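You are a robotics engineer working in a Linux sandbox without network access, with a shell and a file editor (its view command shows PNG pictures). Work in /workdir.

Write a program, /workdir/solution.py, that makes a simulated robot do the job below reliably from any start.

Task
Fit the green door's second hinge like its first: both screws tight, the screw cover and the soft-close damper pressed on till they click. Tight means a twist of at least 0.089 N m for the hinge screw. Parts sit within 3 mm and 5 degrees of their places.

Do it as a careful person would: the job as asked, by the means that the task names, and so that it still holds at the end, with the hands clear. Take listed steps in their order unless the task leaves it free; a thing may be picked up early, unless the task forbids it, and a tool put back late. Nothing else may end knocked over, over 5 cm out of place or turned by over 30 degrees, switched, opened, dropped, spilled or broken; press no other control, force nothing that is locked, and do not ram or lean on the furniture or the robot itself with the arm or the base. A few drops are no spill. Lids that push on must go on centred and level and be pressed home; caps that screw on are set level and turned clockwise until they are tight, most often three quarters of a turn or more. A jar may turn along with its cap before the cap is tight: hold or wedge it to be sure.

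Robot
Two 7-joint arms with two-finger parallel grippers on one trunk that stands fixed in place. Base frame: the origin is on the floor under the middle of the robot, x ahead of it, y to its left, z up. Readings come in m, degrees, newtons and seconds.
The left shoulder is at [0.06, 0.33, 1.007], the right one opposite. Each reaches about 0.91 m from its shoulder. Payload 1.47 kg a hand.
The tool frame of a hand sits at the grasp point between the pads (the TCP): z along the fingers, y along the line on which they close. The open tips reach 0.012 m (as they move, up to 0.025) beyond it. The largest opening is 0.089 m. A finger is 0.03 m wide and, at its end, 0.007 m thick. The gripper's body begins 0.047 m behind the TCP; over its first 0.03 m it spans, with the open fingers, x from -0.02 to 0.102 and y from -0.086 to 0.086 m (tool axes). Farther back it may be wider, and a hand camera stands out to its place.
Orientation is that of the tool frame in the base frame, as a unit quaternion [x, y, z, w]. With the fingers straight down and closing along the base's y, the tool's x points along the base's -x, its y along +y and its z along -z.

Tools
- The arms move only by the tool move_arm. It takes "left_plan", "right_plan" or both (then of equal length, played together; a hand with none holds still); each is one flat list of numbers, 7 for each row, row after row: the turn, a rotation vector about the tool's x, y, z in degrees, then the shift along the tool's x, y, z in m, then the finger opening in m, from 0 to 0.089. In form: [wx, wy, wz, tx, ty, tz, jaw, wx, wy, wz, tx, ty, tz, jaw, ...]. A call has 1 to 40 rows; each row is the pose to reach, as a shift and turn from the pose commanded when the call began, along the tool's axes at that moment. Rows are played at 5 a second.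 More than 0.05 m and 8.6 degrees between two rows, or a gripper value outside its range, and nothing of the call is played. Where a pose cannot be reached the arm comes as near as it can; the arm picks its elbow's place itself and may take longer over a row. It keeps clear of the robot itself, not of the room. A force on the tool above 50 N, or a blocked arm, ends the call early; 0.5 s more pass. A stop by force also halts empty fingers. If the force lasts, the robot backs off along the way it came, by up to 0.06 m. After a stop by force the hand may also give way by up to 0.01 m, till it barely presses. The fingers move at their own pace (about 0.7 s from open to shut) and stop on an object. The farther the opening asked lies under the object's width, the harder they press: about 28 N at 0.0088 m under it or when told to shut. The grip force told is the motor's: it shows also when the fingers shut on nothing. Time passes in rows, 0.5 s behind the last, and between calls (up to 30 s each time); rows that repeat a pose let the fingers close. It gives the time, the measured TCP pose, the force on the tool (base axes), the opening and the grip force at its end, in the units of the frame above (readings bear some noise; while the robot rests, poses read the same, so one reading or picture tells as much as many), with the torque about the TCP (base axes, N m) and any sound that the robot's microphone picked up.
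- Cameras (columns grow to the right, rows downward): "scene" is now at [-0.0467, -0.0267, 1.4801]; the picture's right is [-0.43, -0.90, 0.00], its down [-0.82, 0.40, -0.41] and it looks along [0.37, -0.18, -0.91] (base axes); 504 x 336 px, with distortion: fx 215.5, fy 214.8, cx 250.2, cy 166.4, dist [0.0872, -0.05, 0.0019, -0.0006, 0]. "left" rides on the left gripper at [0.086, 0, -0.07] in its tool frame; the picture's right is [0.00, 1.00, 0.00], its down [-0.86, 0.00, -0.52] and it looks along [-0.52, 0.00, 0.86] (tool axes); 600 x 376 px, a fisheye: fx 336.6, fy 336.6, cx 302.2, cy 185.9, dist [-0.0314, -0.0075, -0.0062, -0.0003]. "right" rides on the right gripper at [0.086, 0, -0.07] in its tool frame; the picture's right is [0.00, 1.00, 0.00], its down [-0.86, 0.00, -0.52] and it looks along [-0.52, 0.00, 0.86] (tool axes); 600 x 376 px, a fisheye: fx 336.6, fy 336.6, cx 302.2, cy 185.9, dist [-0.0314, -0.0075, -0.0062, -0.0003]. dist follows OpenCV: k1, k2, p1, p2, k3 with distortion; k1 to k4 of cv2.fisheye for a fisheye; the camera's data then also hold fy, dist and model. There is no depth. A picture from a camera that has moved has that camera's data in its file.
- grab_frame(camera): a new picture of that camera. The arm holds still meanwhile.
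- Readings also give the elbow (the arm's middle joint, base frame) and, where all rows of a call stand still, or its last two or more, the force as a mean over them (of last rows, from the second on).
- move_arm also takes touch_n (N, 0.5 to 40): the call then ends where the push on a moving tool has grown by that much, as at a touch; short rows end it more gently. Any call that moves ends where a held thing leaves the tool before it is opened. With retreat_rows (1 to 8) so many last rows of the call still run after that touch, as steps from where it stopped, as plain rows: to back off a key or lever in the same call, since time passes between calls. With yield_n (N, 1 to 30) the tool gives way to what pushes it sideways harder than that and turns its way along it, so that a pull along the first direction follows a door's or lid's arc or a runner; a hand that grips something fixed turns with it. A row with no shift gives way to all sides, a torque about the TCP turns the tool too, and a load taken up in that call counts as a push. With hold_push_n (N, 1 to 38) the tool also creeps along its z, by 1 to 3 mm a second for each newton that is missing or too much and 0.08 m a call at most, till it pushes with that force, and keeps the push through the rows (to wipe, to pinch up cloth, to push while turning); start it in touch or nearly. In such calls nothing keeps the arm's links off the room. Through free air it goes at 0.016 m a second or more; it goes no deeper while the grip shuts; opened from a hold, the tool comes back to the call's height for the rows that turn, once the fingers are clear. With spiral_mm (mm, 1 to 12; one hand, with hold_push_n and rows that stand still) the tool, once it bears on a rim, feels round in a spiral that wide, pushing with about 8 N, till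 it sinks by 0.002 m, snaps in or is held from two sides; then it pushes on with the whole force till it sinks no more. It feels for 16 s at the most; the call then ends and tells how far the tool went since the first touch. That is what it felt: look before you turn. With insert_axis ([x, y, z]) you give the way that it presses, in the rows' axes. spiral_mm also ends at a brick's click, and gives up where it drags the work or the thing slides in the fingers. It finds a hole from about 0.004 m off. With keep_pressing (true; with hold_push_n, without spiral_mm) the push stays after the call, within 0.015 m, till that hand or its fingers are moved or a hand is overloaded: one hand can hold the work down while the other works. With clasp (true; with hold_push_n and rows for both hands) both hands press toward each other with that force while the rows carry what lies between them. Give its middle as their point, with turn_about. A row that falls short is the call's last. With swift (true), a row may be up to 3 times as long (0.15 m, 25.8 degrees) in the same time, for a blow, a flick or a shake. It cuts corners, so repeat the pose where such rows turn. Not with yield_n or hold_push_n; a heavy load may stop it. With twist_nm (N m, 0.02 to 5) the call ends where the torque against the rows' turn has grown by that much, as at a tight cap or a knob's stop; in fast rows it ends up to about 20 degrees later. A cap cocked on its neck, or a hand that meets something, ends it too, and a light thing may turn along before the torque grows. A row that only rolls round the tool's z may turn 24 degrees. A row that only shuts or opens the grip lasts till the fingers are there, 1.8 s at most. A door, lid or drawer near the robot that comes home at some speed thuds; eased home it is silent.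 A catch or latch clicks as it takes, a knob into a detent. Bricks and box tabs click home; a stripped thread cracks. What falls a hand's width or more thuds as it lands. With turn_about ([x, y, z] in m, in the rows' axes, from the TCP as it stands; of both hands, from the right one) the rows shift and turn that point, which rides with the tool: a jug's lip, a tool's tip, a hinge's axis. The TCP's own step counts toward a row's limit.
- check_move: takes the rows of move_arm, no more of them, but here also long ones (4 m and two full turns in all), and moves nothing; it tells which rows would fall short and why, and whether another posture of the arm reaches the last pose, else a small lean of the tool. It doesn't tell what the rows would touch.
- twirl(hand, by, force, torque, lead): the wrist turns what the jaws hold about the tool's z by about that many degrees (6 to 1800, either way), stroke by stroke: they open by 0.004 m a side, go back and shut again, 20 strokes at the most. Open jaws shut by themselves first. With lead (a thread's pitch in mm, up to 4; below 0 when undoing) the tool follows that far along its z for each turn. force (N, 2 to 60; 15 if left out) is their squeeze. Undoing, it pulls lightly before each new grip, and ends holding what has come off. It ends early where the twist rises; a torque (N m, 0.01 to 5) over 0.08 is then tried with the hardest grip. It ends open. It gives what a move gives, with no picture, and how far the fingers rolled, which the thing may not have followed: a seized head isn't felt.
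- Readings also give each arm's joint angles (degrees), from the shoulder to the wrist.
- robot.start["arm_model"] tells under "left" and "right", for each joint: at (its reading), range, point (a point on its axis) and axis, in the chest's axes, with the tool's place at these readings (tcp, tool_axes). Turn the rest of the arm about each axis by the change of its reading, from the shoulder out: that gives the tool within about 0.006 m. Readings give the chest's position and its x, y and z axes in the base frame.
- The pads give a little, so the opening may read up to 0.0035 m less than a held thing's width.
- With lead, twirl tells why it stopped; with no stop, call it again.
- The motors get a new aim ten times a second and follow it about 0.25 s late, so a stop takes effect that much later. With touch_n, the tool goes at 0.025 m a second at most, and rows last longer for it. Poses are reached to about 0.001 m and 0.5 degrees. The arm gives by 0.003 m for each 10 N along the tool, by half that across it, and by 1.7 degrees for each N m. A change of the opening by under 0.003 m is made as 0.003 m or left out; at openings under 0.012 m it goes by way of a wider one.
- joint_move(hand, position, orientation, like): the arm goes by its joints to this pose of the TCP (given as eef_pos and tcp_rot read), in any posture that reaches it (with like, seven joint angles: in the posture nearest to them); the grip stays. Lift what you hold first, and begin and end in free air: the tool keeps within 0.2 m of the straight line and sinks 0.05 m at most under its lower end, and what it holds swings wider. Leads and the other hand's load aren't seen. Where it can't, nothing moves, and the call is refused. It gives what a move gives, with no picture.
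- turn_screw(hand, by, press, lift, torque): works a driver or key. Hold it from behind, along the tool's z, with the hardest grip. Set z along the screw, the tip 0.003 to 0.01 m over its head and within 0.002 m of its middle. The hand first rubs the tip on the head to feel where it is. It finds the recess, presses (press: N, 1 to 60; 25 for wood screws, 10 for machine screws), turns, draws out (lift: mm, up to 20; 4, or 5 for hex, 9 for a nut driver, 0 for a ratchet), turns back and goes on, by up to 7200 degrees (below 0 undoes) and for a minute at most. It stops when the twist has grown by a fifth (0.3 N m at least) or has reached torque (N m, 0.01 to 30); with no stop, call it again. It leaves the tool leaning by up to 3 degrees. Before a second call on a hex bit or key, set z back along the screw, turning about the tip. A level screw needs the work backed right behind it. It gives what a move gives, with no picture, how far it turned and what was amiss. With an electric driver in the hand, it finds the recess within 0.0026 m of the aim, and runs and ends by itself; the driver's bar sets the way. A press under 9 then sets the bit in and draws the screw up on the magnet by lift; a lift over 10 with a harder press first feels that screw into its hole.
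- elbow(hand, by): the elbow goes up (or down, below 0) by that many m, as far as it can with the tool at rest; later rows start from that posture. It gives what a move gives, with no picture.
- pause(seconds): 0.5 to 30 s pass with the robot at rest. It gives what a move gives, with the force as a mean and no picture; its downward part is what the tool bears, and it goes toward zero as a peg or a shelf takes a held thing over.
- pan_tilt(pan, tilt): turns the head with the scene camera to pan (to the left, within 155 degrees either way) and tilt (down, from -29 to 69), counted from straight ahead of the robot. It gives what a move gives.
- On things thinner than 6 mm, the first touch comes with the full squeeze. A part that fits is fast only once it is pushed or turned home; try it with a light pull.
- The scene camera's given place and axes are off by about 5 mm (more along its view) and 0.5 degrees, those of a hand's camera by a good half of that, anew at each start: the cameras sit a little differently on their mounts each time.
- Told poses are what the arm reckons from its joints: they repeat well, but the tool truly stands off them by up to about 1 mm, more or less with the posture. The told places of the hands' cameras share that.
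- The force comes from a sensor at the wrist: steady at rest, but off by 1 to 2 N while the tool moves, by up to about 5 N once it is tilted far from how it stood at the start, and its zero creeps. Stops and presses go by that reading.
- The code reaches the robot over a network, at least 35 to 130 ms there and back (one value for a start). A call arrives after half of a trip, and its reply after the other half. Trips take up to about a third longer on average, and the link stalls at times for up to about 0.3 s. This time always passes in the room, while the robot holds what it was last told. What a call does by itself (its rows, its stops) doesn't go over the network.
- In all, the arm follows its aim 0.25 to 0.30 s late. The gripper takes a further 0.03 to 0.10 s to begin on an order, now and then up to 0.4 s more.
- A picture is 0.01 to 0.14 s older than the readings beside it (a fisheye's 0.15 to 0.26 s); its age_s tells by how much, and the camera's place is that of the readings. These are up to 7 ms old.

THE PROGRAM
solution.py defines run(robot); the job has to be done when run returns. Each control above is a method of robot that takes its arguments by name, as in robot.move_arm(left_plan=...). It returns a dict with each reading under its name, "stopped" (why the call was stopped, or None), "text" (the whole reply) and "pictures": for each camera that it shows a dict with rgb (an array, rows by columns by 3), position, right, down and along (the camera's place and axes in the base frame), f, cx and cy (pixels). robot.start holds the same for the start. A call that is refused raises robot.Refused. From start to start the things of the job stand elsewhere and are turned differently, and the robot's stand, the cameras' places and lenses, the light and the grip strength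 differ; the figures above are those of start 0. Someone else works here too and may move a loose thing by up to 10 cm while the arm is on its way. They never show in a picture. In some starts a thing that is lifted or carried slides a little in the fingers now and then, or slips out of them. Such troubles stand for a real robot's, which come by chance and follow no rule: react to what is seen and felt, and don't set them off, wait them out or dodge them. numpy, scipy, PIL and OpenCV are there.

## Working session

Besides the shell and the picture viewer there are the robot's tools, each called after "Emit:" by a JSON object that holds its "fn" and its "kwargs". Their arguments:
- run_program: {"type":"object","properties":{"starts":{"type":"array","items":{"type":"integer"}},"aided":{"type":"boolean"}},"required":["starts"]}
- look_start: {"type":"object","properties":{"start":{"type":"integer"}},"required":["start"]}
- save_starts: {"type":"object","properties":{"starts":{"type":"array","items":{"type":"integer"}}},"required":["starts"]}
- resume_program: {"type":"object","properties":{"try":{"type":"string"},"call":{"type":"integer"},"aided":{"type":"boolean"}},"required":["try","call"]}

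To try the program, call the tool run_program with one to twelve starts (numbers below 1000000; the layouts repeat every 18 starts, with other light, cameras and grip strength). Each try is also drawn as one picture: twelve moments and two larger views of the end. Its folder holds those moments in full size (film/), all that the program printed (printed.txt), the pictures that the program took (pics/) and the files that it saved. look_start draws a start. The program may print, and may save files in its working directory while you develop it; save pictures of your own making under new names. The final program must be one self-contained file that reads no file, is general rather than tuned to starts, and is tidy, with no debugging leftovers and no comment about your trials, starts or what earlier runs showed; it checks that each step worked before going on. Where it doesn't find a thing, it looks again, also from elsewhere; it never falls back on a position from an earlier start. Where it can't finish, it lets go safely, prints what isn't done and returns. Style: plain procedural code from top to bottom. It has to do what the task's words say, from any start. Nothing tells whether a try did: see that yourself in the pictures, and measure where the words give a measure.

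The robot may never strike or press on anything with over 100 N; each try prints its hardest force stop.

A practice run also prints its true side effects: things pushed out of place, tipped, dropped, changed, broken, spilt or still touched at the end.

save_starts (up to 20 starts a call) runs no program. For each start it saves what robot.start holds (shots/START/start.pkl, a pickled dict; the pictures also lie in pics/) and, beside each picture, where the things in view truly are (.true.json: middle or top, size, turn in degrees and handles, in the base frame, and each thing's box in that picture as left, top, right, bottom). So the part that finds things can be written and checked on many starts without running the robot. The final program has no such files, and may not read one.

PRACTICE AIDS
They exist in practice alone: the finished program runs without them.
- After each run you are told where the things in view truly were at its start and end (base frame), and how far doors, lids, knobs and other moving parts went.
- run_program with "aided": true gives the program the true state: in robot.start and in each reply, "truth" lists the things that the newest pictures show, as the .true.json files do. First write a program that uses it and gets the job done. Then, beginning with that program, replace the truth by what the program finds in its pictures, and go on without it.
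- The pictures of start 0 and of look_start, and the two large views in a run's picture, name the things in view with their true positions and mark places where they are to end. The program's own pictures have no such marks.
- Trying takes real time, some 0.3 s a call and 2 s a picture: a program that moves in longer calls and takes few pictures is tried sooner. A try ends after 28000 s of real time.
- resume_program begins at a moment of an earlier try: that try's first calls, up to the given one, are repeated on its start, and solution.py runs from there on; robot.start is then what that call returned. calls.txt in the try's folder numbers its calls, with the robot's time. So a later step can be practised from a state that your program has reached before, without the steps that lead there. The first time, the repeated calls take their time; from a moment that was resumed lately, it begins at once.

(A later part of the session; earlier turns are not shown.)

```bash
cd /workdir && cat src/50_world.py src/60_pick.py
```

```text
# ---------------------------------------------------------------- keeping clear of things

def room_at(points, things=None, columns=True):
    """The least distance from the points to the known things. With `columns` the space under a thing counts as taken."""
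    room = 0.1
    for name, pose in (STATE["things"] if things is None else things).items():
        boxes, local = SHAPES[name]["boxes"].copy(), apply(inv(pose), points)
        if columns and pose[2, 2] > 0.7:
            boxes[:, 0, 2] = -1.0
        near = ((local > boxes[:, 0].min(0) - room) & (local < boxes[:, 1].max(0) + room)).all(1)
        room = min(room, box_distance(boxes, local[near]).min(initial=room))
    return room


def hand_points(*jaws, held=None):
    """Points over the fingers at these openings, over the gripper's body with 8 mm to spare, and over a held thing."""
    points = [box_points(box, 0.008 if k > 3 else 0.005) for jaw in jaws for k, box in enumerate(finger_boxes(jaw))]
    points += [box_points(box, 0.022) for box in grown(HAND_BODY["boxes"], 0.008)]
    if held:
        points += [apply(held[1], box_points(box, 0.008)) for box in SHAPES[held[0]]["boxes"]]
    return np.vstack(points)


def at_height(pose, height):
    return shift(z=height - pose[2, 3]) @ pose


def arrive(robot, hand, *stops, **options):
    """Moves through free air, with a second go for what a long way leaves over; anything but a clean arrival is a setback."""
    there = move(robot, hand, *stops, **options)
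    if not STATE["reading"]["stopped"] and miss(hand, stops[-1])[0] > 0.0025:
        there = move(robot, hand, stops[-1])
    if not there:
        raise Setback(f"the {hand} hand did not get there: {STATE['reading']['stopped'] or 'out of reach'}")


def travel(robot, hand, goal, jaw=None):
    """Lifts the hand as far as the things on the way need, takes it across and lowers it to the goal."""
    start, points = tool_pose(hand), hand_points(opening(hand), jaw or opening(hand), held=STATE["held"].get(hand))
    needed = min(0.012, max(room_at(apply(start, points)), room_at(apply(goal, points))) - 0.002)
    for height in np.arange(max(start[2, 3], goal[2, 3]), 1.2, 0.012):
        over = [at_height(start, height), at_height(goal, height)]
        if all(room_at(apply(pose, points)) > max(needed, 0.003) for pose in between(hand, *over, stride=0.02)):
            break
    if height > start[2, 3] + 0.001 and jaw is not None:
        arrive(robot, hand, over[0])
    arrive(robot, hand, *[pose for pose in over if height > min(start[2, 3], goal[2, 3]) + 0.001], goal, jaw=jaw, rest=2)


def parking(hand):
    side = np.sign(SHOULDER[hand][1])
    return upright((0.25, side * 0.52, 1.1), side * 45)


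def park(robot, hand):
    """Takes an empty hand up and out to the side, into the plain posture."""
    if tilt_of(tool_pose(hand)) > 45:
        arrive(robot, hand, tool_pose(hand) @ shift(z=-0.17))
    if miss(hand, parking(hand))[0] > 0.02:
        move(robot, hand, at_height(tool_pose(hand), 1.11), rest=0)
        try:
            take_posture(robot, hand, parking(hand))
        except robot.Refused as refusal:
            print(refusal)
            travel(robot, hand, parking(hand))


def give_way_to(robot, hand):
    park(robot, HANDS[1 - HANDS.index(hand)])


def strain(hand, tool):
    """A cost for how awkward a tool pose is for an arm; infinite where it is out of its easy range."""
    outward = unit((tool[:3, 3] - SHOULDER[hand]) * [1, 1, 0])
    wrist = apply(tool, [0, 0, -0.247]) - 0.076 * outward - SHOULDER[hand]
    span, twist, lean = np.linalg.norm(wrist), abs(twist_of(hand, tool)), np.degrees(np.arcsin(tool[:3, 2] @ outward))
    if not 0.13 < span < 0.625 or twist > 158 or lean > 20 or tilt_of(tool) > 30:
        return np.inf
    return (twist / 130) ** 4 + (span / 0.56) ** 8 + (0.17 / span) ** 6 + (tilt_of(tool) / 20) ** 2


# ---------------------------------------------------------------- finding the things

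# Stops for pictures (hand, x, y, facing): in the base frame, from the driver, and from the door's bore.
HIGH_LOOKS = (("left", 0.40, 0.16, 0), ("left", 0.40, 0.0, -90),
              ("right", 0.40, -0.26, 0), ("right", 0.40, -0.06, 90), ("right", 0.34, -0.18, 155))
DRIVER_LOOKS = (("right", -0.10, 0.04, 150), ("right", -0.02, 0.09, 90), ("right", -0.03, 0.0, 0))
LOW_LOOKS = (("right", -0.11, -0.13, 155), ("right", -0.11, 0.10, 180), ("left", -0.11, -0.06, 180), ("left", -0.11, 0.20, -165))
FURTHER_LOOKS = (("right", -0.10, -0.21, 20), ("right", -0.07, -0.05, 90), ("right", -0.07, 0.06, 0), ("right", 0.04, 0.03, 120),
                 ("left", -0.06, 0.10, -90), ("left", -0.07, 0.26, 0), ("left", -0.08, 0.30, 90), ("left", 0.04, 0.12, -120))


def look_round(robot, looks, origin, height):
    """Takes a picture from each stop (hand, x, y, facing) that is clear and can be reached."""
    views = []
    for hand, x, y, facing in looks:
        stop = upright((origin[0] + x, origin[1] + y, height), facing)
        while room_at(apply(stop, hand_points(OPEN))) < 0.015:
            stop = shift(z=0.02) @ stop
        give_way_to(robot, hand)
        try:
            travel(robot, hand, stop, OPEN)
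        except Setback as setback:
            print(setback)
        views.append(look(robot, hand))
    return views


def bench_area():
    x, y = STATE["things"]["door"][:2, 3]
    return x - 0.203, x + 0.18, y - 0.266, y + 0.38


def set_door(door):
    STATE["things"].update({"door": door, "fittings": door, "keep off": door})
    STATE["bench"] = door[2, 3] - 0.022


def colour_share(views, points, channel):
    """For each point, the share of the views that show it strongly red (0), green (1) or blue (2)."""
    votes, seen = np.zeros(points.shape[:-1]), np.full(points.shape[:-1], 0.5)
    for view in views:
        pixels = project(view, points)
        colour = sample(view["tone"], pixels)
        votes += inside_picture(view, pixels) & (colour[..., channel] > 1.3 * np.delete(colour, channel, -1).max(-1) + 8)
        seen += inside_picture(view, pixels)
    return votes / seen


def find_driver(robot, views):
    """Finds the blue driver in these views, looks at it from nearer by and measures it and its block."""
    things, bench = STATE["things"], STATE["bench"]
    things.pop("driver", None), things.pop("tool block", None)
    grids = np.array([level_grid((0.25, 0.7, -0.48, 0.45), 0.004, bench + height) for height in (0.13, 0.16, 0.19, 0.215)])
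    blue = cv2.GaussianBlur(colour_share(views, grids, 2).mean(0), (0, 0), 3)
    spot = grids[0].reshape(-1, 3)[blue.argmax()]
    views = views + look_round(robot, DRIVER_LOOKS, spot, 1.05)
    guesses = search(DRIVER, [shift(z=bench + 0.006)], views, around(spot, 0.03), 0.001, range(-45, 45, 5), 3)
    driver, share = best_fit(DRIVER, views, [guess @ turn("z", a) for guess in guesses for a in (0, 90)], (2, 2, 1, 0.7, 0.7, 6))
    if share > SURE:
        ends = apply(driver, [[[side * x, 0, 0.105] for x in (0.022, 0.025, 0.028)] for side in (-1, 1)])
        things["driver"] = driver @ turn("z", 180 * colour_share(views, ends, 0).mean(1).argmax())
        guesses = [shift(*driver[:2, 3], bench + 0.07) @ turn("z", heading(driver[:3, 0]) + a) for a in (0, -7, 7, -14, 14)]
        things["tool block"] = best_fit(TOOL_BLOCK, views, guesses, (1, 1, 0.5, 0.2, 0.2, 4))[0]
        print("driver", round(share, 2), colour_share(views, ends, 0).mean(1), show(things["driver"]), show(things["tool block"]))


def lies_on_door(pose):
    local = apply(inv(STATE["things"]["door"]), pose[:3, 3])
    return local[2] > -0.004 and (local[:2] > DOOR["boxes"][0, 0, :2]).all() and (local[:2] < DOOR["boxes"][0, 1, :2]).all()


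def see_loose(name, view):
    """Measures a loose part again, where it was or nearby. Returns its pose and how sure that is."""
    start = STATE["things"][name]
    area = np.array(around(start[:3, 3], 0.03 if name in SCREWS else 0.085))
    area[0] = max(area[0], min(bench_area()[0], start[0, 3] - 0.01))
    floor = STATE["things"]["door"][2, 3] if lies_on_door(start) else STATE["bench"]
    fits = [best_lie(name, [view], [start]), locate(name, [view], area, floor)]
    return max(fits, key=lambda fit: fit[1] - 0.1 * (fits[0][1] > SURE and np.linalg.norm(fit[0][:3, 3] - start[:3, 3]) > 0.015))


def find_screw(views, floor):
    """The surest screw that lies on a level and is not yet known, as (pose, share)."""
    fits = [locate(SCREWS[0], views, around(spot, 0.015), floor) for spot in specks(views, bench_area(), floor + 0.003)
            if floor == STATE["bench"] or lies_on_door(shift(*spot))]
    along = [[-0.003, 0, 0], [0.004, 0, 0], [0.011, 0, 0]]
    return max((fit for fit in fits if room_at(apply(fit[0], along), columns=False) > 0.001), key=lambda fit: fit[1], default=(None, 0.0))


def likely_poses(name):
    """Where a part may be without lying flat: as it was last known, or loosely in its place."""
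    door = STATE["things"]["door"]
    poses = [STATE["things"][name]] if name in STATE["things"] else []
    if name in SCREWS:
        return poses + [shift(z=0.009) @ door @ hole for hole, other in zip(HOLES, SCREWS) if other not in STATE["fitted"]]
    if name in SEATS and (name == "hinge" or "hinge" in STATE["fitted"]):
        return poses + [shift(z=lift) @ door @ SEATS[name] for lift in (0.0, 0.003, 0.008)]
    return poses


def find_parts(robot, names, views=()):
    """Searches the bench, then the door's face, for these things; with more and more views where some are missing."""
    things, views, hints = STATE["things"], list(views), {name: likely_poses(name) for name in names}
    for name in names:
        things.pop(name, None)
    for looks, height in (((), 0), (LOW_LOOKS, 0.92), (FURTHER_LOOKS, 0.90), (FURTHER_LOOKS, 1.0)):
        views += look_round(robot, looks, things["door"][:2, 3], height)
        for floor in (STATE["bench"], things["door"][2, 3], None) if views else ():
            for name in [name for name in names if name not in things]:
                if floor is None:
                    pose, share = best_lie(name, views, hints[name])
                else:
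                    pose, share = find_screw(views, floor) if name in SCREWS else locate(name, views, bench_area(), floor)
                print("found", name, floor, round(share, 2), pose is not None and show(pose))
                if share > SURE and (floor in (STATE["bench"], None) or lies_on_door(pose)):
                    things[name] = pose
        if all(name in things for name in names):
            return
    raise Setback("not to be seen: " + ", ".join(name for name in names if name not in things))


def survey(robot):
    """Finds the door, the driver and all parts, and calibrates the hands' cameras on the way."""
    for hand in HANDS:
        park(robot, hand)
    views = []
    for aside in (0.0, -0.1, 0.1):
        views += look_round(robot, HIGH_LOOKS, (0.0, aside), 1.05)
        calibrate(views, None, (20, 14, 10, 7, 4, 2))
        guess = search(DOOR, [shift(z=0.762)], views, (0.2, 0.8, -0.45, 0.45), 0.002, range(-40, 41, 2), 1)[0]
        door = calibrate(views, guess, (10, 7, 5, 3, 2, 1.5))
        if fit_pose(DOOR, views, door, [1] * 6, (1.5,))[1] > 0.5:
            set_door(door)
            find_driver(robot, views)
        if "driver" in STATE["things"]:
            views += look_round(robot, LOW_LOOKS, door[:2, 3], 0.92)
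            set_door(calibrate(views, door, (4, 3, 2, 1.5, 1.5)))
            return find_parts(robot, ("rack", "cup block") + LOOSE_PARTS, views)
    raise Setback("the door or the driver is not to be seen")


# ---------------------------------------------------------------- picking parts up and laying them down

def pinch(tips, spin, lean, width, roll=0):
    """A tool pose in a part's axes: the middle of the finger tips at `tips` (mm), closed on this width (mm)."""
    return (shift(*np.multiply(tips, MM)) @ turn("z", spin) @ FLIP @ turn("y", lean) @ turn("x", roll)
            @ shift(z=-tip_reach(width * MM) - (0.016 * np.sin(np.radians(abs(lean))) if tips[2] < 3 else 0)))


def grips(name):
    """The ways to take a part: (tool pose in its axes, width in mm, cost, whether the part can be fitted from it)."""
    if name == "hinge":
        return [(pinch((x, 0, z), spin, lean, 16, roll), 16, abs(x + 40) / 15 + abs(z - 6) / 6 + spin / 200 + abs(roll) / 3, True)
                for x in (-40, -48, -57) for z in (6, 10.5) for spin in (0, 180) for lean in (0, 9, -9, 18, -18) for roll in (0, 7, -7)]
    if name == "damper":
        return ([(pinch((x, 0, z), spin, lean, 21.2), 21.2, abs(x) / 8 + (z - 8) / 8 + spin / 400 + abs(lean) / 15, True)
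                 for x in (0, -7, 7) for z in (8, 13) for spin in (0, 180) for lean in (0, 12, -12, 22, -22)]
                + [(pinch((6.5, y, 8), spin, lean, 43.3), 43.3, 1 + abs(y) / 10, False)
                   for y in (0, -10, 10) for spin in (90, -90) for lean in (0, 15, -15)])
    if name == "cover":
        return ([(pinch((x, 0, 2), spin, 0, 61.4), 61.4, abs(x) / 6, True) for x in (0, -4, 4, -8, 8) for spin in (0, 180)]
                + [(pinch((0, y, 2), spin, lean, 16.2, roll), 16.2, abs(y) / 25 + abs(roll) / 3, False)
                   for y in (0, -12, 12, -24, 24, -34, 34) for spin in (90, -90) for lean in (0, 12, -12) for roll in (0, 7, -7)])
    level = turn("y", -12.5)
    return ([(level @ pinch((x, 0, abs(roll) / 5 - 4.1), spin, 0, 5, roll), 4.6 if x > 15 else 9, abs(x - 21) / 30 + abs(roll) / 4,
              (x, spin, roll) == (21, 180, 0)) for x in (21, 9, 2, -5, -12) for spin in (0, 180) for roll in (0, 7, -7) if x < 15 or not roll]
            + [(level @ pinch((4, y, -4.1), spin, 0, 16), 16.5, 3 + abs(y) / 10, False) for y in (0, -6, 6, -11, 11) for spin in (90, -90)])


def seats_of(name):
    """The poses in which a part is to end; the cover may face either way."""
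    if name in SCREWS:
        return []
    seat = STATE["things"]["door"] @ SEATS[name]
    return [seat, seat @ turn("z", 180)] if name == "cover" else [seat]


def grip_options(name, pose, things):
    """The better grips that the hands can take on a part lying so among these things, the best first."""
    ways, options = [], []
    for grip, width, cost, fits in grips(name):
        for hand in HANDS:
            then = min((strain(hand, seat @ grip) for seat in seats_of(name)), default=0.0 if hand == "left" else np.inf)
            final = fits and then < np.inf
            ways.append({"cost": cost + strain(hand, pose @ grip) + (then if final else 8.0), "hand": hand, "grip": grip,
                         "tool": pose @ grip, "width": width * MM, "final": final})
    for way in sorted(ways, key=lambda way: way["cost"]):
        if way["cost"] >= min((option["cost"] + 1.5 for option in options), default=np.inf):
            break
        for play in (0.0094, 0.005) if name in SCREWS else (0.014, 0.007):
            jaw = max(way["width"] + play, 0.0125)
            points = apply(way["tool"], hand_points(jaw, way["width"]))
            room = room_at(points, things)
            if room > 0.001 and points[:, 2].min() > STATE["bench"] + (-0.001 if name in SCREWS else 0.001):
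                options.append({**way, "cost": way["cost"] + 0.004 / room + 0.004 / play, "jaw": jaw})
    return sorted(options, key=lambda option: option["cost"])


def others_than(*names):
    return {other: pose for other, pose in STATE["things"].items() if other not in names}


def choose_grip(name, before=None):
    """The best grip on a part as it lies now; the one chosen before is kept unless another is clearly better."""
    options = grip_options(name, STATE["things"][name], others_than(name))
    if not options:
        raise Setback(f"there is no room to take the {name}")
    same = [option for option in options if before and option["hand"] == before["hand"]
            and angle_of(inv(option["tool"]) @ before["tool"]) < 30 and option["cost"] < options[0]["cost"] + 1.5]
    return (same or options)[0]


def approach(robot, name):
    """Brings a hand to just above a part, looking at the part on the way. Returns the grip to take."""
    things, choice = STATE["things"], None
    for _ in range(4):
        choice = choose_grip(name, choice)
        hand = choice["hand"]
        give_way_to(robot, hand)
        for lift in (0.075, 0.03):
            travel(robot, hand, shift(z=lift) @ choice["tool"], choice["jaw"])
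            pose, share = see_loose(name, look(robot, hand))
            print(name, "seen", round(share, 2), show(pose))
            if share < SURE:
                find_parts(robot, [name])
                break
            things[name] = pose
            before, choice = choice, choose_grip(name, choice)
            if choice["hand"] != hand or angle_of(inv(choice["tool"]) @ before["tool"]) > 30:
                break
        else:
            return choice
    raise Setback(f"the {name} does not hold still")


def feel_down(robot, hand, goal, touch, beyond=0.002, stride=0.004):
    """Goes down to a little beyond the goal or to the first touch. Returns how high above the goal the hand ends."""
    for _ in range(2):
        height = tool_pose(hand)[2, 3]
        move(robot, hand, shift(z=-beyond) @ goal, stride=stride, touch_n=touch)
        left = tool_pose(hand)[2, 3] - goal[2, 3]
        if left < 0.001 or height - tool_pose(hand)[2, 3] < 0.001:
            break
    return left


def grasp(robot, hand, name, grip, width):
    """Shuts the fingers on a part, which turns it square to the pads. Where they do not meet its width they open again."""
    jaw = STATE["jaw"][hand]
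    if abs(set_jaw(robot, hand, 0.0) - width) > 0.0025:
        set_jaw(robot, hand, jaw)
        raise Setback(f"the fingers did not get the {name}")
    across, pads = grip[:3, np.abs(grip[1, :3]).argmax()], shift(z=0.02)
    squared = frame(rotation=Rotation.align_vectors([[0, np.sign(across[1]), 0]], [across])[0].as_matrix())
    STATE["things"].pop(name, None)
    STATE["held"][hand], STATE["width"][hand] = (name, pads @ squared @ inv(pads) @ grip), width


def take(robot, name):
    """Picks a part up. Returns the grip."""
    choice = approach(robot, name)
    hand, tool = choice["hand"], choice["tool"]
    arrive(robot, hand, shift(z=0.02) @ tool, jaw=choice["jaw"])
    if feel_down(robot, hand, tool, 2.5, 0.003 if name in SCREWS else 0.0) > 0.002:
        raise Setback(f"the fingers met something on their way to the {name}")
    grasp(robot, hand, name, inv(choice["grip"]), choice["width"])
    arrive(robot, hand, shift(z=0.012) @ tool_pose(hand))
    return choice


def let_go(robot, hand, play=0.012, lift=0.035):
    """Opens a little and lifts the hand off what it held."""
    name, grip = STATE["held"].pop(hand)
    pose = tool_pose(hand) @ grip
    set_jaw(robot, hand, opening(hand) + play)
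    STATE["things"][name] = pose
    arrive(robot, hand, shift(z=lift) @ tool_pose(hand))


def with_hinge_fitted(things):
    """The things as they will stand once the hinge is in its bore."""
    return {**things, "hinge": STATE["things"]["door"]}


def open_spots(hand):
    """Spots on the bench in front of the door, the most open first."""
    door, here = STATE["things"]["door"], tool_pose(hand)[:3, 3]
    crowd = [STATE["things"], with_hinge_fitted(STATE["things"])]
    spots = [apply(door, [x, y, -0.02]) for x in np.arange(-0.15, -0.06, 0.015) for y in np.arange(-0.14, 0.3, 0.015)]
    return sorted(spots, key=lambda spot: 0.03 * np.linalg.norm(spot - here) - min(0.06, *(room_at(spot[None], things) for things in crowd)))


def lay_down(robot, hand):
    """Lays the held part in an open spot, turned so that it is easy to take for fitting."""
    name, grip = STATE["held"][hand]
    later = STATE["things"] if name == "hinge" else with_hinge_fitted(STATE["things"])
    rest = resting_poses(name, STATE["bench"])[0]
    centre = shift(*-apply(rest, SHAPES[name]["boxes"].mean((0, 1))) * [1, 1, 0])
    points = hand_points(opening(hand) + 0.012, held=(name, grip))
    for spot in open_spots(hand)[:24]:
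        poses = [shift(*spot[:2]) @ turn("z", degrees) @ centre @ rest for degrees in range(0, 360, 30)]
        rated = [(strain(hand, pose @ inv(grip)) + options[0]["cost"], k) for k, pose in enumerate(poses)
                 if strain(hand, pose @ inv(grip)) < np.inf and room_at(apply(pose @ inv(grip), points)) > 0.005
                 for options in [grip_options(name, pose, later)] if options and options[0]["final"]]
        if rated:
            tool = poses[min(rated)[1]] @ inv(grip)
            break
    else:
        spot = open_spots(hand)[0]
        tool = upright((*spot[:2], 1.0), heading(spot - SHOULDER[hand]))
    tool = shift(z=STATE["bench"] - apply(tool, points)[:, 2].min()) @ tool
    travel(robot, hand, shift(z=0.016) @ tool)
    feel_down(robot, hand, tool, 2.5, 0.003, 0.002)
    let_go(robot, hand)


def loose_parts():
    return [name for name in LOOSE_PARTS if name not in STATE["fitted"]]


def make_room(robot, name):
    """Where no grip on a part is free, moves the loose part away that is in the way."""
    things = STATE["things"]
    if not grip_options(name, things[name], others_than(name)):
        for other in [other for other in loose_parts() if other != name]:
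            if grip_options(name, things[name], others_than(name, other)) and grip_options(other, things[other], others_than(other)):
                return lay_down(robot, take(robot, other)["hand"])


def fetch(robot, name):
    """Picks a part up with a grip from which it can be fitted, laying it elsewhere first if need be. Returns the hand."""
    for _ in range(3):
        make_room(robot, name)
        choice = take(robot, name)
        if choice["final"]:
            return choice["hand"]
        lay_down(robot, choice["hand"])
    raise Setback(f"the {name} cannot be taken the right way")
```

```bash
cd /workdir && cat src/70_steps.py src/90_run.py
```

```text
# ---------------------------------------------------------------- bringing a held part to its seat

# Sideways offsets (mm) at which a part is tried where it does not go in at once.
PECKS = [(0, 0)] + [(radius * np.cos(np.radians(a)), radius * np.sin(np.radians(a)))
                    for radius, angles in ((0.7, (180, 300, 60, 240, 0, 120)), (1.4, (90, 270, 210, 30, 330, 150))) for a in angles]


def see_held(view):
    """Measures how the held part sits in the fingers, also where it has slid or turned between them."""
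    hand = view["hand"]
    name, grip = STATE["held"][hand]
    across, pads = np.abs(grip[1, :3]), shift(z=0.015)
    pose, share = fit_pose(SHAPES[name], [view], view["tool"] @ grip, np.r_[1.2 - 0.5 * across, 0.4 + 0.3 * across])
    if share < 0.6:
        guesses = [view["tool"] @ pads @ shift(x * MM, 0, z * MM) @ turn("y", degrees) @ inv(pads) @ grip
                   for x in (0, -3, 3, -6, 6) for z in (0, -3, 3, 6) for degrees in (0, -8, 8, -16, 16)]
        slid = best_fit(SHAPES[name], [view], guesses, np.r_[1.5 - 0.8 * across, 0.5 + 2.5 * across])
        print("   slid?", round(share, 2), round(slid[1], 2), show(inv(view["tool"] @ grip) @ slid[0]))
        if slid[1] > share + (0.2 if name in SCREWS else 0.1):
            pose, share = slid
    print("held", name, round(share, 2), show(inv(view["tool"] @ grip) @ pose))
    if share < LIKELY:
        raise Setback(f"the {name} does not sit right in the fingers")
    STATE["held"][hand] = (name, inv(view["tool"]) @ pose)
    view["held"] = [STATE["held"][hand]]


def see_fixed(name, view):
    """Measures the door, the driver's block or the seated hinge again, as this hand's camera sees it from here.
    Until a screw is tight, the weight of the hinge's arm may tip it in its bore."""
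    known, rim = STATE["things"][name], shift(x=-0.018)
    loose = name == "hinge" and not STATE["tight"]
    guesses = [known @ rim @ turn("y", -degrees) @ inv(rim) for degrees in ((0, 2, 4, 6) if loose else (0,))]
    pose, share = best_fit(SHAPES[name], [view], guesses, (1.5, 1.5, 0.4, 0.05, 1.0 if loose else 0.05, 0.7))
    print("fixed", name, round(share, 2), show(inv(known) @ pose))
    if share < LIKELY:
        raise Setback(f"the {name} is not where it should be")
    return pose


def tool_for(hand, pose):
    """The tool pose that puts the held part at this pose."""
    return pose @ inv(STATE["held"][hand][1])


def hover(robot, hand, seat, work, back, up):
    """Shows the held part and the work to the hand's camera in one picture. Returns the seat as it is seen there."""
    tool = tool_for(hand, seat)
    travel(robot, hand, shift(*(-back * unit(tool[:3, 0] * [1, 1, 0]) + [0, 0, up])) @ tool)
    view = look(robot, hand)
    see_held(view)
    return see_fixed(work, view) @ inv(STATE["things"][work]) @ seat


def peck(robot, hand, seat, clear, entered, touch, stride=0.004):
    """Lowers the held part from `clear` above its seat until it gets within `entered` of it, trying beside where it does not."""
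    for x, y in PECKS:
        goal = shift(x * MM, y * MM) @ tool_for(hand, seat)
        arrive(robot, hand, shift(z=clear) @ goal, rest=2)
        left = feel_down(robot, hand, goal, touch, stride=stride)
        print("peck", x, y, round(left * 1000, 1), show(inv(seat) @ tool_pose(hand) @ STATE["held"][hand][1]))
        if left < entered:
            return
        arrive(robot, hand, at_height(tool_pose(hand), goal[2, 3] + clear))
    raise Setback(f"the {STATE['held'][hand][0]} does not go in")


# ---------------------------------------------------------------- the hinge

def clear_hinge_place(robot):
    """Moves the parts away that the fitted hinge would put out of reach."""
    for name in LOOSE_PARTS[1:]:
        now, later = (grip_options(name, STATE["things"][name], things)
                      for things in (others_than(name), with_hinge_fitted(others_than(name))))
        if now and (not later or later[0]["cost"] > now[0]["cost"] + 2):
            lay_down(robot, take(robot, name)["hand"])


def seat_hinge(robot):
    things, hand = STATE["things"], fetch(robot, "hinge")
    seat = hover(robot, hand, things["door"], "door", 0.03, 0.035)
    peck(robot, hand, seat, 0.016, 0.005, 2.5)
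    let_go(robot, hand)
    things["hinge"] = seat
    error = inv(seat) @ see_fixed("hinge", look(robot, hand))
    if np.linalg.norm(error[:2, 3]) > 0.002 or error[2, 3] > 0.003 or abs(heading(error[:3, 0])) > 2:
        raise Setback("the hinge does not sit right in its bore")
    things["hinge"] = things["door"]
    STATE["fitted"].add("hinge")


# ---------------------------------------------------------------- starting the screws by hand

HANDOVER = upright((0.34, 0.03, 0.87), -100)
HEAD_GRIP = shift(z=tip_reach(0.009) - 0.0015) @ turn("y", -90)


def stood_up(screw, facing):
    """A screw at the same place with its point straight down, turned as a hand with this facing holds it."""
    return upright(screw[:3, 3], facing) @ turn("y", -90)


def take_by_head(robot, name, screw, facing, screens):
    """The right hand takes a screw that stands head up, as deep as there is room for the fingers."""
    screw = stood_up(screw, facing)
    travel(robot, "right", shift(z=0.02) @ screw @ inv(HEAD_GRIP), 0.0125)
    view = {**look(robot, "right"), "screens": screens}
    guesses = [screw @ shift(0, y * MM, z * MM) for y in (0, -1.5, 1.5) for z in (0, -1.5, 1.5)]
    seen, share = best_fit(SCREW, [view], guesses, (0.5, 1.5, 1.5, 0.01, 1, 1), (3, 2, 1.5, 1))
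    print("offered", round(share, 2), show(inv(screw) @ seen))
    if share < LIKELY:
        raise Setback(f"the head of the {name} is not to be seen")
    goal = stood_up(seen, facing) @ inv(HEAD_GRIP)
    arrive(robot, "right", shift(z=0.007) @ goal, rest=2)
    move(robot, "right", goal, stride=0.001, touch_n=1.5)
    if STATE["reading"]["stopped"]:
        goal = at_height(goal, tool_pose("right")[2, 3] + 0.0008)
        arrive(robot, "right", shift(z=0.003) @ goal, goal, stride=0.002, rest=2)
    grasp(robot, "right", name, HEAD_GRIP, 0.009)


def hand_over(robot):
    """The left hand turns its screw head up, and the right hand takes it over."""
    travel(robot, "left", HANDOVER @ turn("y", 77.5))
    see_held(look(robot, "left"))
    name, grip = STATE["held"]["left"]
    screw = tool_pose("left") @ grip
    level = Rotation.align_vectors([[0, 0, -1.0]], [screw[:3, 0]])[0].as_matrix()
    arrive(robot, "left", tool_for("left", frame(screw[:3, 3], level @ screw[:3, :3])))
    take_by_head(robot, name, tool_pose("left") @ grip, facing_of(HANDOVER), [(finger_boxes(opening("left")), tool_pose("left"))])
    del STATE["held"]["left"]
    set_jaw(robot, "left", 0.02)
    arrive(robot, "right", shift(z=0.02) @ tool_pose("right"))
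    park(robot, "left")


def is_fast(robot):
    """Takes the started screw by its head again and pulls lightly."""
    set_jaw(robot, "right", 0.0)
    before, start = STATE["reading"]["right_force"][2], STATE["aim"]["right"]
    pull = before - play(robot, "right", [shift(z=0.0018) @ start] * 3)["right_force"][2]
    print("pull", pull)
    play(robot, "right", [start] * 2)
    return pull > 1.8


def start_screw(robot, k):
    """Stands a screw in its hole and gives it the first turns with the fingers."""
    things, name = STATE["things"], SCREWS[k]
    hole = things["hinge"] @ HOLES[k]
    if things[name][2, 0] < -0.8:
        give_way_to(robot, "right")
        take_by_head(robot, name, things[name], 100, [])
        arrive(robot, "right", shift(z=0.012) @ tool_pose("right"))
    else:
        fetch(robot, name)
        hand_over(robot)
    for _ in range(3):
        seat = hover(robot, "right", stood_up(shift(z=0.012) @ hole, 100), "hinge", 0.0, 0.012)
        seat = stood_up(shift(*apply(seat, [0.012, 0, 0]) + [0, 0, 0.012]), 100)
        point = apply(STATE["held"]["right"][1], [0.012, 0, 0])
        STATE["held"]["right"] = (name, shift(*point) @ turn("y", -90) @ shift(x=-0.012))
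        # The flange beside the hole is touched first, to know what depth counts as in the hole.
        flange = shift(*things["hinge"][:3, 1] * (0.006, -0.006)[k]) @ tool_for("right", seat)
        arrive(robot, "right", shift(z=0.004) @ flange)
        level = feel_down(robot, "right", flange, 1.5, 0.003, 0.001)
        print("flange", level)
        arrive(robot, "right", shift(z=level + 0.003) @ flange)
        peck(robot, "right", shift(z=level - 0.003) @ seat, 0.0055, 0.0017, 1.5, 0.001)
        play(robot, "right", [STATE["aim"]["right"]] * 10, hold_push_n=3)
        note(robot.twirl(hand="right", by=540, lead=1.8, force=15), "right")
        if is_fast(robot):
            STATE["held"]["right"] = (name, shift(z=point[2] - 0.012) @ turn("y", -90))
            STATE["fitted"].add(name)
            return let_go(robot, "right")
    raise Setback(f"the {name} does not take")


# ---------------------------------------------------------------- the driver

TIGHT = 0.089


def take_driver(robot):
    things, grip = STATE["things"], shift(z=0.18) @ FLIP
    give_way_to(robot, "right")
    travel(robot, "right", things["driver"] @ shift(z=0.09) @ grip, 0.07)
    view, turns = look(robot, "right"), (0, 12, -12)
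    pose, share = best_fit(DRIVER, [view], [things["driver"] @ turn("z", a) for a in turns], (1, 1, 0.3, 0.6, 0.6, 3))
    print("driver", share, show(pose))
    if share < SURE:
        del things["driver"]
        raise Setback("the driver is not where it was")
    arrive(robot, "right", shift(z=0.075) @ pose @ grip)
    if feel_down(robot, "right", pose @ grip, 4, 0.0) > 0.003:
        raise Setback("the fingers met something on their way to the driver")
    grasp(robot, "right", "driver", grip, 0.042)
    arrive(robot, "right", STATE["aim"]["right"] @ shift(z=-0.08), stride=0.01)


def twist_held(robot, idle):
    """With the bit in the recess, turns the wrist on a little. Returns the twist that the screw withstands."""
    start = STATE["aim"]["right"]
    for degrees in (3, 6, 9, 12, 15):
        twist = play(robot, "right", [start @ turn("z", degrees)] * 4, hold_push_n=3)["right_wrist_torque"][2] - idle
        if twist > TIGHT + 0.03:
            break
    play(robot, "right", [start] * 2)
    return twist


def tighten(robot, k):
    """Drives a started screw home with the electric driver and measures its twist."""
    things, name = STATE["things"], SCREWS[k]
    if "right" not in STATE["held"]:
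        take_driver(robot)
    for x, y in PECKS[:6]:
        head = shift(*things[name][:3, 3] + [2 * x * MM, 2 * y * MM, 0.004]) @ turn("z", 0)
        travel(robot, "right", tool_for("right", shift(z=0.025) @ head))
        see_held(look(robot, "right"))
        arrive(robot, "right", tool_for("right", shift(z=0.005) @ head), rest=2)
        idle = STATE["reading"]["right_wrist_torque"][2]
        note(robot.turn_screw(hand="right", by=3600, press=20, lift=4), "right")
        check_hold("right")
        tip = (tool_pose("right") @ STATE["held"]["right"][1])[2, 3]
        things[name] = at_height(things[name], min(things[name][2, 3], tip))
        print("tip", tip - things["door"][2, 3], STATE["reading"]["stopped"], T(robot, "hinge screw"))
        tight = tip < things["door"][2, 3] + 0.0045 and twist_held(robot, idle) > TIGHT
        arrive(robot, "right", shift(z=0.025) @ STATE["aim"]["right"], stride=0.01)
        if tight:
            return STATE["tight"].add(name)
    raise Setback(f"the {name} does not get tight")


def put_driver_back(robot):
    if "right" in STATE["held"]:
        seat = hover(robot, "right", STATE["things"]["tool block"] @ shift(z=-0.064), "tool block", 0.015, 0.08)
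        peck(robot, "right", seat, 0.07, 0.004, 4)
        let_go(robot, "right", 0.028, 0.09)


# ---------------------------------------------------------------- the cover and the damper

def clicks(robot, hand, forces):
    """Presses down harder and harder until something has clicked."""
    for force in forces:
        if "snap" not in STATE["heard"] and "click" not in STATE["heard"]:
            play(robot, hand, [STATE["aim"][hand]] * 8, hold_push_n=force)
    return "snap" in STATE["heard"] or "click" in STATE["heard"]


def press_with_tips(robot, hand, name, seat):
    """Presses on a part from above with the shut fingers. Tells whether it clicked."""
    top = upright(apply(seat, [0, 0, SHAPES[name]["boxes"][0, 1, 2] + tip_reach(0.0)]), facing_of(tool_pose(hand)))
    set_jaw(robot, hand, 0.0)
    arrive(robot, hand, shift(z=0.012) @ top)
    feel_down(robot, hand, top, 2.5, stride=0.002)
    clicked = clicks(robot, hand, (12, 22, 32))
    arrive(robot, hand, shift(z=0.03) @ top, stride=0.01)
    return clicked


def press_on(robot, name):
    """Sets the cover or the damper on the hinge, feels it into place and presses until it clicks."""
    hand = fetch(robot, name)
    place = min(seats_of(name), key=lambda seat: strain(hand, tool_for(hand, seat)))
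    for x in (0, -1.2, 1.2, 0):
        seat = hover(robot, hand, place, "hinge", 0.02, 0.03)
        goal, STATE["heard"] = tool_for(hand, seat @ shift(x=x * MM)), ""
        arrive(robot, hand, shift(z=0.015) @ goal, rest=2)
        if feel_down(robot, hand, goal, 2.5, stride=0.002) > 0.0028:
            print("first touch", tool_pose(hand)[2, 3] - goal[2, 3])
            play(robot, hand, [STATE["aim"][hand]] * 5, hold_push_n=10, spiral_mm=3, insert_axis=(-goal[2, :3]).tolist())
        print("rests", tool_pose(hand)[2, 3] - goal[2, 3])
        if tool_pose(hand)[2, 3] < goal[2, 3] + 0.0036:
            clicked = clicks(robot, hand, (10, 16, 22))
            let_go(robot, hand)
            if clicked or press_with_tips(robot, hand, name, seat):
                STATE["things"][name] = place
                return STATE["fitted"].add(name)
            break
        arrive(robot, hand, shift(z=0.02) @ goal, stride=0.005)
    raise Setback(f"the {name} does not click")


def look_over(robot):
    """Looks from two sides whether the hinge, the cover and the damper sit in their places."""
    things = STATE["things"]
    views = look_round(robot, (("right", -0.03, -0.02, 60), ("right", -0.06, 0.0, -10)), things["door"][:2, 3], 0.87)
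    for name in SEATS:
        pose, share = fit_pose(SHAPES[name], views, things[name], (1.5, 1.5, 1.5, 1, 1, 2))
        error = inv(things[name]) @ pose
        print("final", name, round(share, 2), show(error))
        if share < LIKELY or np.linalg.norm(error[:3, 3]) > 0.003 or angle_of(error) > 5:
            raise Setback(f"the {name} is not seen in its place")


# ---------------------------------------------------------------- the job

STEPS = [("find the things", survey),
         ("clear the hinge's place", clear_hinge_place),
         ("seat the hinge", seat_hinge),
         ("start the first screw", lambda robot: start_screw(robot, 0)),
         ("start the second screw", lambda robot: start_screw(robot, 1)),
         ("tighten the first screw", lambda robot: tighten(robot, 0)),
         ("tighten the second screw", lambda robot: tighten(robot, 1)),
         ("put the driver back", put_driver_back),
         ("press the cover on", lambda robot: press_on(robot, "cover")),
         ("press the damper on", lambda robot: press_on(robot, "damper")),
         ("look the hinge over", look_over)]


def free_hands(robot):
    """Lays down what the hands still hold and takes them out of the way."""
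    for hand in ("right", "left"):
        if hand in STATE["held"] and opening(hand) < 0.0015:
            del STATE["held"][hand]
        if hand in STATE["held"]:
            STATE["width"][hand] = opening(hand)
        else:
            park(robot, hand)
    for hand, (name, _) in list(STATE["held"].items()):
        if name == "driver":
            put_driver_back(robot)
        else:
            lay_down(robot, hand)
        park(robot, hand)


def recover(robot):
    """After a setback: empties the hands and finds out anew where the loose things are."""
    note(robot.pause(seconds=1.0), *HANDS)
    free_hands(robot)
    if "tool block" in STATE["things"]:
        if "driver" not in STATE["things"]:
            find_driver(robot, look_round(robot, HIGH_LOOKS, (0.0, 0.0), 1.05))
        if loose_parts():
            find_parts(robot, loose_parts())


def work(robot, steps):
    """Does the steps in their order, each with several goes. Returns the titles of those that are not done."""
    for index, (title, step) in enumerate(steps):
        for go in range(5):
            try:
                if go:
                    recover(robot)
                step(robot)
                break
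            except (Setback, robot.Refused) as trouble:
                say(f"{title}: {trouble}")
        else:
            return [title for title, _ in steps[index:]]
    return []


def run(robot):
    STATE.update({"jaw": dict.fromkeys(HANDS, OPEN), "mount": dict.fromkeys(HANDS, NOMINAL_MOUNT), "aim": {}, "heard": "",
                  "things": {}, "held": {}, "width": {}, "fitted": set(), "tight": set()})
    note(robot.start, *HANDS)
    undone = work(robot, STEPS)
    undone += work(robot, [("take the hands away", free_hands)])
    say("Not done: " + "; ".join(undone) if undone else "Done: the hinge is fitted.")
```

```bash
cd /workdir && cat dev/mk.py dev/log.py dev/tr.sh dev/ed.py dev/lib.py dev/r5.py
```

```text
"""mk.py [RUN CALL] [last=N] [step=K] [start=S] [ex=file]: dev build"""
import sys,glob,pickle,base64,py_compile
a=[x for x in sys.argv[1:] if '=' not in x]; o=dict(x.split('=') for x in sys.argv[1:] if '=' in x)
s=''.join(open(f).read() for f in sorted(glob.glob('/workdir/src/*.py')))+open('/workdir/dev/log.py').read()
if a:
    f=glob.glob('/workdir/runs/%03d_start%s/states.pkl'%(int(a[0]),o.get('start','*')))[0]; st=pickle.load(open(f,'rb'))[int(a[1])]
    if 'step' in o: st['step']=int(o['step'])
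    s+='RESUME=%r\n'%base64.b64encode(pickle.dumps((int(a[1]),st))).decode(); print(f,'step',st.get('step'))
if 'last' in o: s+='LAST=%s\n'%o['last']
if 'ex' in o: s+=open('/workdir/dev/'+o['ex']).read()
open('/workdir/solution.py','w').write(s); py_compile.compile('/workdir/solution.py',doraise=True)

# ---- dev logging
import pickle, time, copy, base64, traceback
LOG=[]; STATES={}; RESUME=None; AFTER=None; LAST=None
np.set_printoptions(precision=4,suppress=True,linewidth=200)
OUT=open('trace.txt','w')
import builtins
def print(*a,**k): builtins.print(*a,file=OUT,flush=True)
def say(*a): builtins.print(*a); print(*a)
def show(p): return np.r_[p[:3,3]*1000,Rotation.from_matrix(p[:3,:3]).as_euler('ZYX',degrees=True)].round(2)
def snap(): return copy.deepcopy({k:v for k,v in STATE.items() if k!='reading'})
class Logged:
    def __init__(s,robot,verbose=1): s.r=robot; s.start=robot.start; s.Refused=robot.Refused; s.n=0; s.verbose=verbose; s.truth=robot.start.get('truth'); s.tag=''
    def __getattr__(s,name):
        f=getattr(s.r,name)
        def g(**k):
            STATES.setdefault(s.n,snap())
            r=f(**k); s.n+=1
            if r.get('truth'): s.truth=r['truth']
            if name=='grab_frame':
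                h=k['camera']
                LOG.append(dict(pic=r['pictures'][h],hand=h,tool=tool_pose(h) if h!='scene' else None,jaw=opening(h) if h!='scene' else 0,truth=r.get('truth'),call=s.n,tag=s.tag,
                   tools={x:tool_pose(x) for x in SHOULDER},jaws={x:opening(x) for x in SHOULDER},state=snap()))
                if s.verbose: print('#%d pic %d %s %s'%(s.n,len(LOG)-1,h,s.tag))
            elif s.verbose:
                hs=[h for h in SHOULDER if h+'_plan' in k or k.get('hand')==h] or ['right']
                o={a:b for a,b in k.items() if not a.endswith('_plan') and a not in('orientation','like','position','hand')}
                if name=='check_move': print('#%d check'%s.n,r['text']); return r
                for h in hs:
                    p=frame(r[h+'_eef_pos'],Rotation.from_quat(r[h+'_tcp_rot']).as_matrix())
                    print('#%d t%.0f %s%s %s p%s f%.0f tilt%.1f F%s T%s jaw%.1f g%.0f %s'%(s.n,r['t'],'' if name=='move_arm' else name+' ',h[0],o or '',(p[:3,3]*1000).round(1),facing_of(p),tilt_of(p),np.round(r[h+'_force'],1),np.round(r[h+'_wrist_torque'],2),r[h+'_gripper_width']*1000,r[h+'_grip_force'],(r['stopped'] or '').replace('the force on the tool changed by as much','TOUCH')[:120 if 'by as much' not in (r['stopped'] or '') else 36]))
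                extra={a:b for a,b in r.items() if not a.startswith(('left_','right_','chest','head')) and a not in('t','text','pictures','truth','stopped') and 'joints allow' not in a and not a.startswith('stop')}
                if extra: print('    ',extra)
            return r
        return g
def dump(): pickle.dump(LOG,open('log.pkl','wb')); pickle.dump(STATES,open('states.pkl','wb'))
def T(robot,name):
    return [(np.round(np.array(t['centre'])*1000,1).tolist(),t.get('tilt'),t.get('yaw')) for t in robot.truth or [] if t['name']==name]
def true_hinge(t): return shift(*t['centre'])@turn('z',t['yaw'])@turn('x',t['tilt'])@shift(0,.0267,-.0045)@turn('z',90)
_run=run
def _marked(k,title,step):
    def g(robot):
        STATE['step']=k; STATES[robot.n]=snap(); print('== step %d %s at call %d'%(k,title,robot.n)); return step(robot)
    return title,g
def run(robot):
    robot=Logged(robot); STEPS[:]=[_marked(k,*s) for k,s in enumerate(STEPS)][:LAST]
    try:
        if RESUME:
            robot.n,st=pickle.loads(base64.b64decode(RESUME)); STATE.update({'heard':'','fitted':set(),'tight':set()}); STATE.update(st); had='aim' in STATE; STATE.setdefault('aim',{}); note(robot.start,*(() if had else HANDS))
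            if AFTER: AFTER(robot)
            else: work(robot,STEPS[st['step']:])
        else: _run(robot)
        STATE['step']=STATE.get('step',0)+1
    except Exception: print(traceback.format_exc()); say(traceback.format_exc()[-200:])
    finally: STATES[robot.n]=snap(); say('== end at call',robot.n,'t',STATE['reading']['t']); dump()
#!/bin/bash
# tr.sh RUN START [from to]: trace; without range only the non-move lines
f=/workdir/runs/$(printf %03d $1)_start$2/trace.txt
if [ -z "$3" ]; then awk '/^#/{n=$1; if ($0~/limit|left the tool|blocked|short/) print; next} {print n, $0}' $f | grep -v "fingers rolled\|stops so far" | sed -E 's/ +/ /g' | cut -c1-150
else awk -v a=$3 -v b=$4 '/^#/{n=substr($1,2)+0} n>=a&&n<=b' $f | grep -v "stops so far" | sed -E "s/ +/ /g; s/stopped in row [0-9]+ \((left|right) hand\): //; s/\{'touch_n': ([0-9.]+)\}/tn\1/; s/\{'hold_push_n': ([0-9.]+)\}/push\1/" | cut -c1-170; fi
def sub(p,*pairs):
    p='/workdir/src/'+p; s=open(p).read()
    for a,b in pairs:
        assert s.count(a)==1,(p,a,s.count(a)); s=s.replace(a,b)
    open(p,'w').write(s)
def cut(p,a,b,new):
    p='/workdir/src/'+p; s=open(p).read(); i=s.index(a); j=s.index(b,i) if b else len(s); open(p,'w').write(s[:i]+new+s[j:])
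import glob,pickle,sys
exec(''.join(open(f).read() for f in sorted(glob.glob('/workdir/src/*.py'))))
from scipy.optimize import least_squares
import geo
from geo import sheet
np.set_printoptions(precision=4,suppress=True,linewidth=200)
STATE.update(mount={'left':NOMINAL_MOUNT,'right':NOMINAL_MOUNT},things={},held={},bench=.74,**{'false screws':[]})
def old_mount(x): return frame(geo.MOUNT_P+x[:3],geo.MOUNT_R@Rotation.from_rotvec(x[3:6]).as_matrix())
def old_views(run,x,name):
    L=pickle.load(open(f'/workdir/runs/{run}/log.pkl','rb')); STATE['mount'][name]=old_mount(x)
    return [make_view(l['cam'],name,frame(l['p'],l['R']),l['jaw']) for l in L]
def overlay(shape,pose,view,size=360,pad=12,title='',gamma=.7):
    e=visible_edges(shape,pose,view); uv=project(view,apply(pose,e[:,:3] if len(e)>3 else shape['edges'][:,:3]))
    c=(uv.min(0)+uv.max(0))/2; w=min(600,(uv.max(0)-uv.min(0)).max()+2*pad); k=size/w
    M=np.array([[k,0,size/2-c[0]*k],[0,k,size/2-c[1]*k]]); t=cv2.warpAffine((255*(view['rgb'][:,:,::-1]/255.)**gamma).astype(np.uint8),M,(size,size),flags=cv2.INTER_CUBIC)
    if len(e)>3:
        for u,v in uv@M[:,:2].T+M[:,2]: cv2.circle(t,(int(u*16),int(v*16)),14,(0,0,255),-1,cv2.LINE_AA,4)
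    cv2.putText(t,title,(2,12),0,.42,(0,255,255),1); return t
def fit_dims(make,d0,groups,iters=(5,3,2,2,1.5,1.5),sig=1.5,free=(5,5,5,5,5,5)):
    """groups: list of [views,pose]; d0: dict of dims"""
    keys=list(d0); d=np.array([d0[k] for k in keys],float); D0=d.copy(); n=len(d)
    for reach in iters:
        sh=make(**dict(zip(keys,d))); J=[];G=[];W=[]
        for gi,(views,pose) in enumerate(groups):
            for v in views:
                eye=apply(inv(pose),lens_pose(v)[:3,3])
                def alle(s):
                    parts=[s['edges']]
                    for a,b,r in s['rods']:
                        a,b=np.array(a,float),np.array(b,float); q=unit(np.cross(b-a,eye/MM-(a+b)/2))*r
                        parts+=[line(a+sd*q,b+sd*q,spacing=1.0) for sd in(1,-1)]
                    return np.vstack(parts)
                A=alle(sh); e=visible_edges(sh,pose,v)
                if len(e)<4: continue
                idx=np.array([np.argmin(np.abs(A[:,:6]-r[:6]).sum(1)) for r in e])
                il=inv(lens_pose(v))@pose; px,al,nr=edge_normals(v,il,e); g,c=nearest_edges(v,px,al,nr,reach)
                j=np.zeros((len(e),n+6*len(groups)))
                for k in range(n):
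                    for h in(1e-4,-1e-4):
                        dd=d.copy(); dd[k]+=h; B=alle(make(**dict(zip(keys,dd))))
                        if len(B)==len(A): j[:,k]=((to_pixels(v,apply(il,B[idx,:3]))-px)*nr).sum(1)/h; break
                for k in range(6): j[:,n+6*gi+k]=((to_pixels(v,apply(il@SMALL_STEPS[k],e[:,:3]))-px)*nr).sum(1)/1e-5
                J.append(j);G.append(g);W.append(c*e[:,6])
        J=np.vstack(J);G=np.concatenate(G);W=np.concatenate(W); s=np.zeros(J.shape[1])
        pr=np.r_[np.full(n,sig**-2.),np.tile((np.maximum(free,1e-4)*np.repeat([MM,np.pi/180],3))**-2,len(groups))]
        for _ in range(6):
            t=W/(1+((G-J@s)/(.35*reach))**2)**1.5; s=np.linalg.solve(J.T@(J*t[:,None])+np.diag(pr),J.T@(t*G)-np.r_[(d-D0)*sig**-2,np.zeros(6*len(groups))])
        d+=s[:n]
        for gi,g in enumerate(groups): g[1]=g[1]@nudge(s[n+6*gi:n+6*gi+6])
    print({k:round(float(x),2) for k,x in zip(keys,d)},'med',np.median(np.abs(G-J@s)[W>.3]))
    return make(**dict(zip(keys,d)))
def show(p): return np.r_[p[:3,3]*1000,Rotation.from_matrix(p[:3,:3]).as_euler('ZYX',degrees=True)].round(2)
survey_=survey
def survey(s): return load(6 if s<9 else 7,s)
def load(run,start='*'):
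    f=glob.glob(f'/workdir/runs/{int(run):03d}_start{start}/log.pkl')[0]
    L=pickle.load(open(f,'rb')); V=[]
    for l in L:
        v=make_view(l['pic'],l['hand'],l['tool'],l['jaw']); v.update({k:l[k] for k in l if k not in('pic',)}); V.append(v)
    return V
def thumb(v,sc=.6,title=''):
    t=cv2.resize(v['rgb'][:,:,::-1],None,fx=sc,fy=sc,interpolation=cv2.INTER_AREA if sc<1 else cv2.INTER_CUBIC); cv2.putText(t,title,(2,12),0,.42,(0,255,255),1); return t


def edge_normals(view, in_lens, edges):
    pixels = to_pixels(view, apply(in_lens, edges[:, :3]))
    along = unit(to_pixels(view, apply(in_lens, edges[:, :3] + 0.0005 * edges[:, 3:6])) - pixels)
    return pixels, along, np.c_[-along[:, 1], along[:, 0]]
SMALL_STEPS = [nudge(1e-5 * np.eye(6)[k]) for k in range(6)]
def cal(s):
    m,D=pickle.load(open('/workdir/dev/cal.pkl','rb'))[s]; STATE['mount']=dict(m); return survey(s),D
def truths(V):
    out={}
    for v in V:
        for t in v['truth'] or []:
            L=out.setdefault(t['name'],[])
            if not any(np.linalg.norm(np.subtract(t['centre'],u['centre']))<.003 for u in L): L.append(t)
    return out
def crop(v,p,half,size=250,title='',gamma=.7):
    u,w=project(v,np.array(p,float)); k=size/(2*half); M=np.array([[k,0,size/2-u*k],[0,k,size/2-w*k]])
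    t=cv2.warpAffine((255*(v['rgb'][:,:,::-1]/255.)**gamma).astype(np.uint8),M,(size,size),flags=cv2.INTER_CUBIC); cv2.putText(t,title,(2,12),0,.42,(0,255,255),1); return t

def behind_fingers(view, points, g=0.0008):
    return hidden_by(grown(finger_boxes(view["jaw"]),g), apply(inv(view["tool"]), points), STATE["mount"][view["hand"]][:3, 3])
def world(s):
    STATE['things']=dict(pickle.load(open('/workdir/dev/world.pkl','rb'))[s]); STATE['bench']=STATE['things']['door'][2,3]-.022; return STATE['things']
from lib import *
import builtins
V={v['call']:v for v in load(36,2)}
for c in (82,119,145):
    v=V[c]; STATE.update(v['state']); STATE['tight']=set(); STATE['things']['hinge']=STATE['things']['door']; v['held']=[STATE['held']['right']]; see_held(v); see_fixed('hinge',v)
V={v['call']:v for v in load(36,1)}
for c in (54,114,143,174,186):
    v=V[c]; STATE.update(v['state']); v['held']=[STATE['held'][v['hand']]]
    if c==54:
        n,grip=STATE['held'][v['hand']]; print(show(grip))
        across, pads = grip[:3, np.abs(grip[1, :3]).argmax()], shift(z=0.02)
        squared = frame(rotation=Rotation.align_vectors([[0, np.sign(across[1]), 0]], [across])[0].as_matrix()); STATE['held'][v['hand']]=(n,pads@squared@inv(pads)@grip)
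    see_held(v)
V={v['call']:v for v in load(36,0)}
for c in (192,203,213):
    v=V[c]; STATE.update(v['state']); v['held']=[STATE['held'][v['hand']]]; see_held(v)
```

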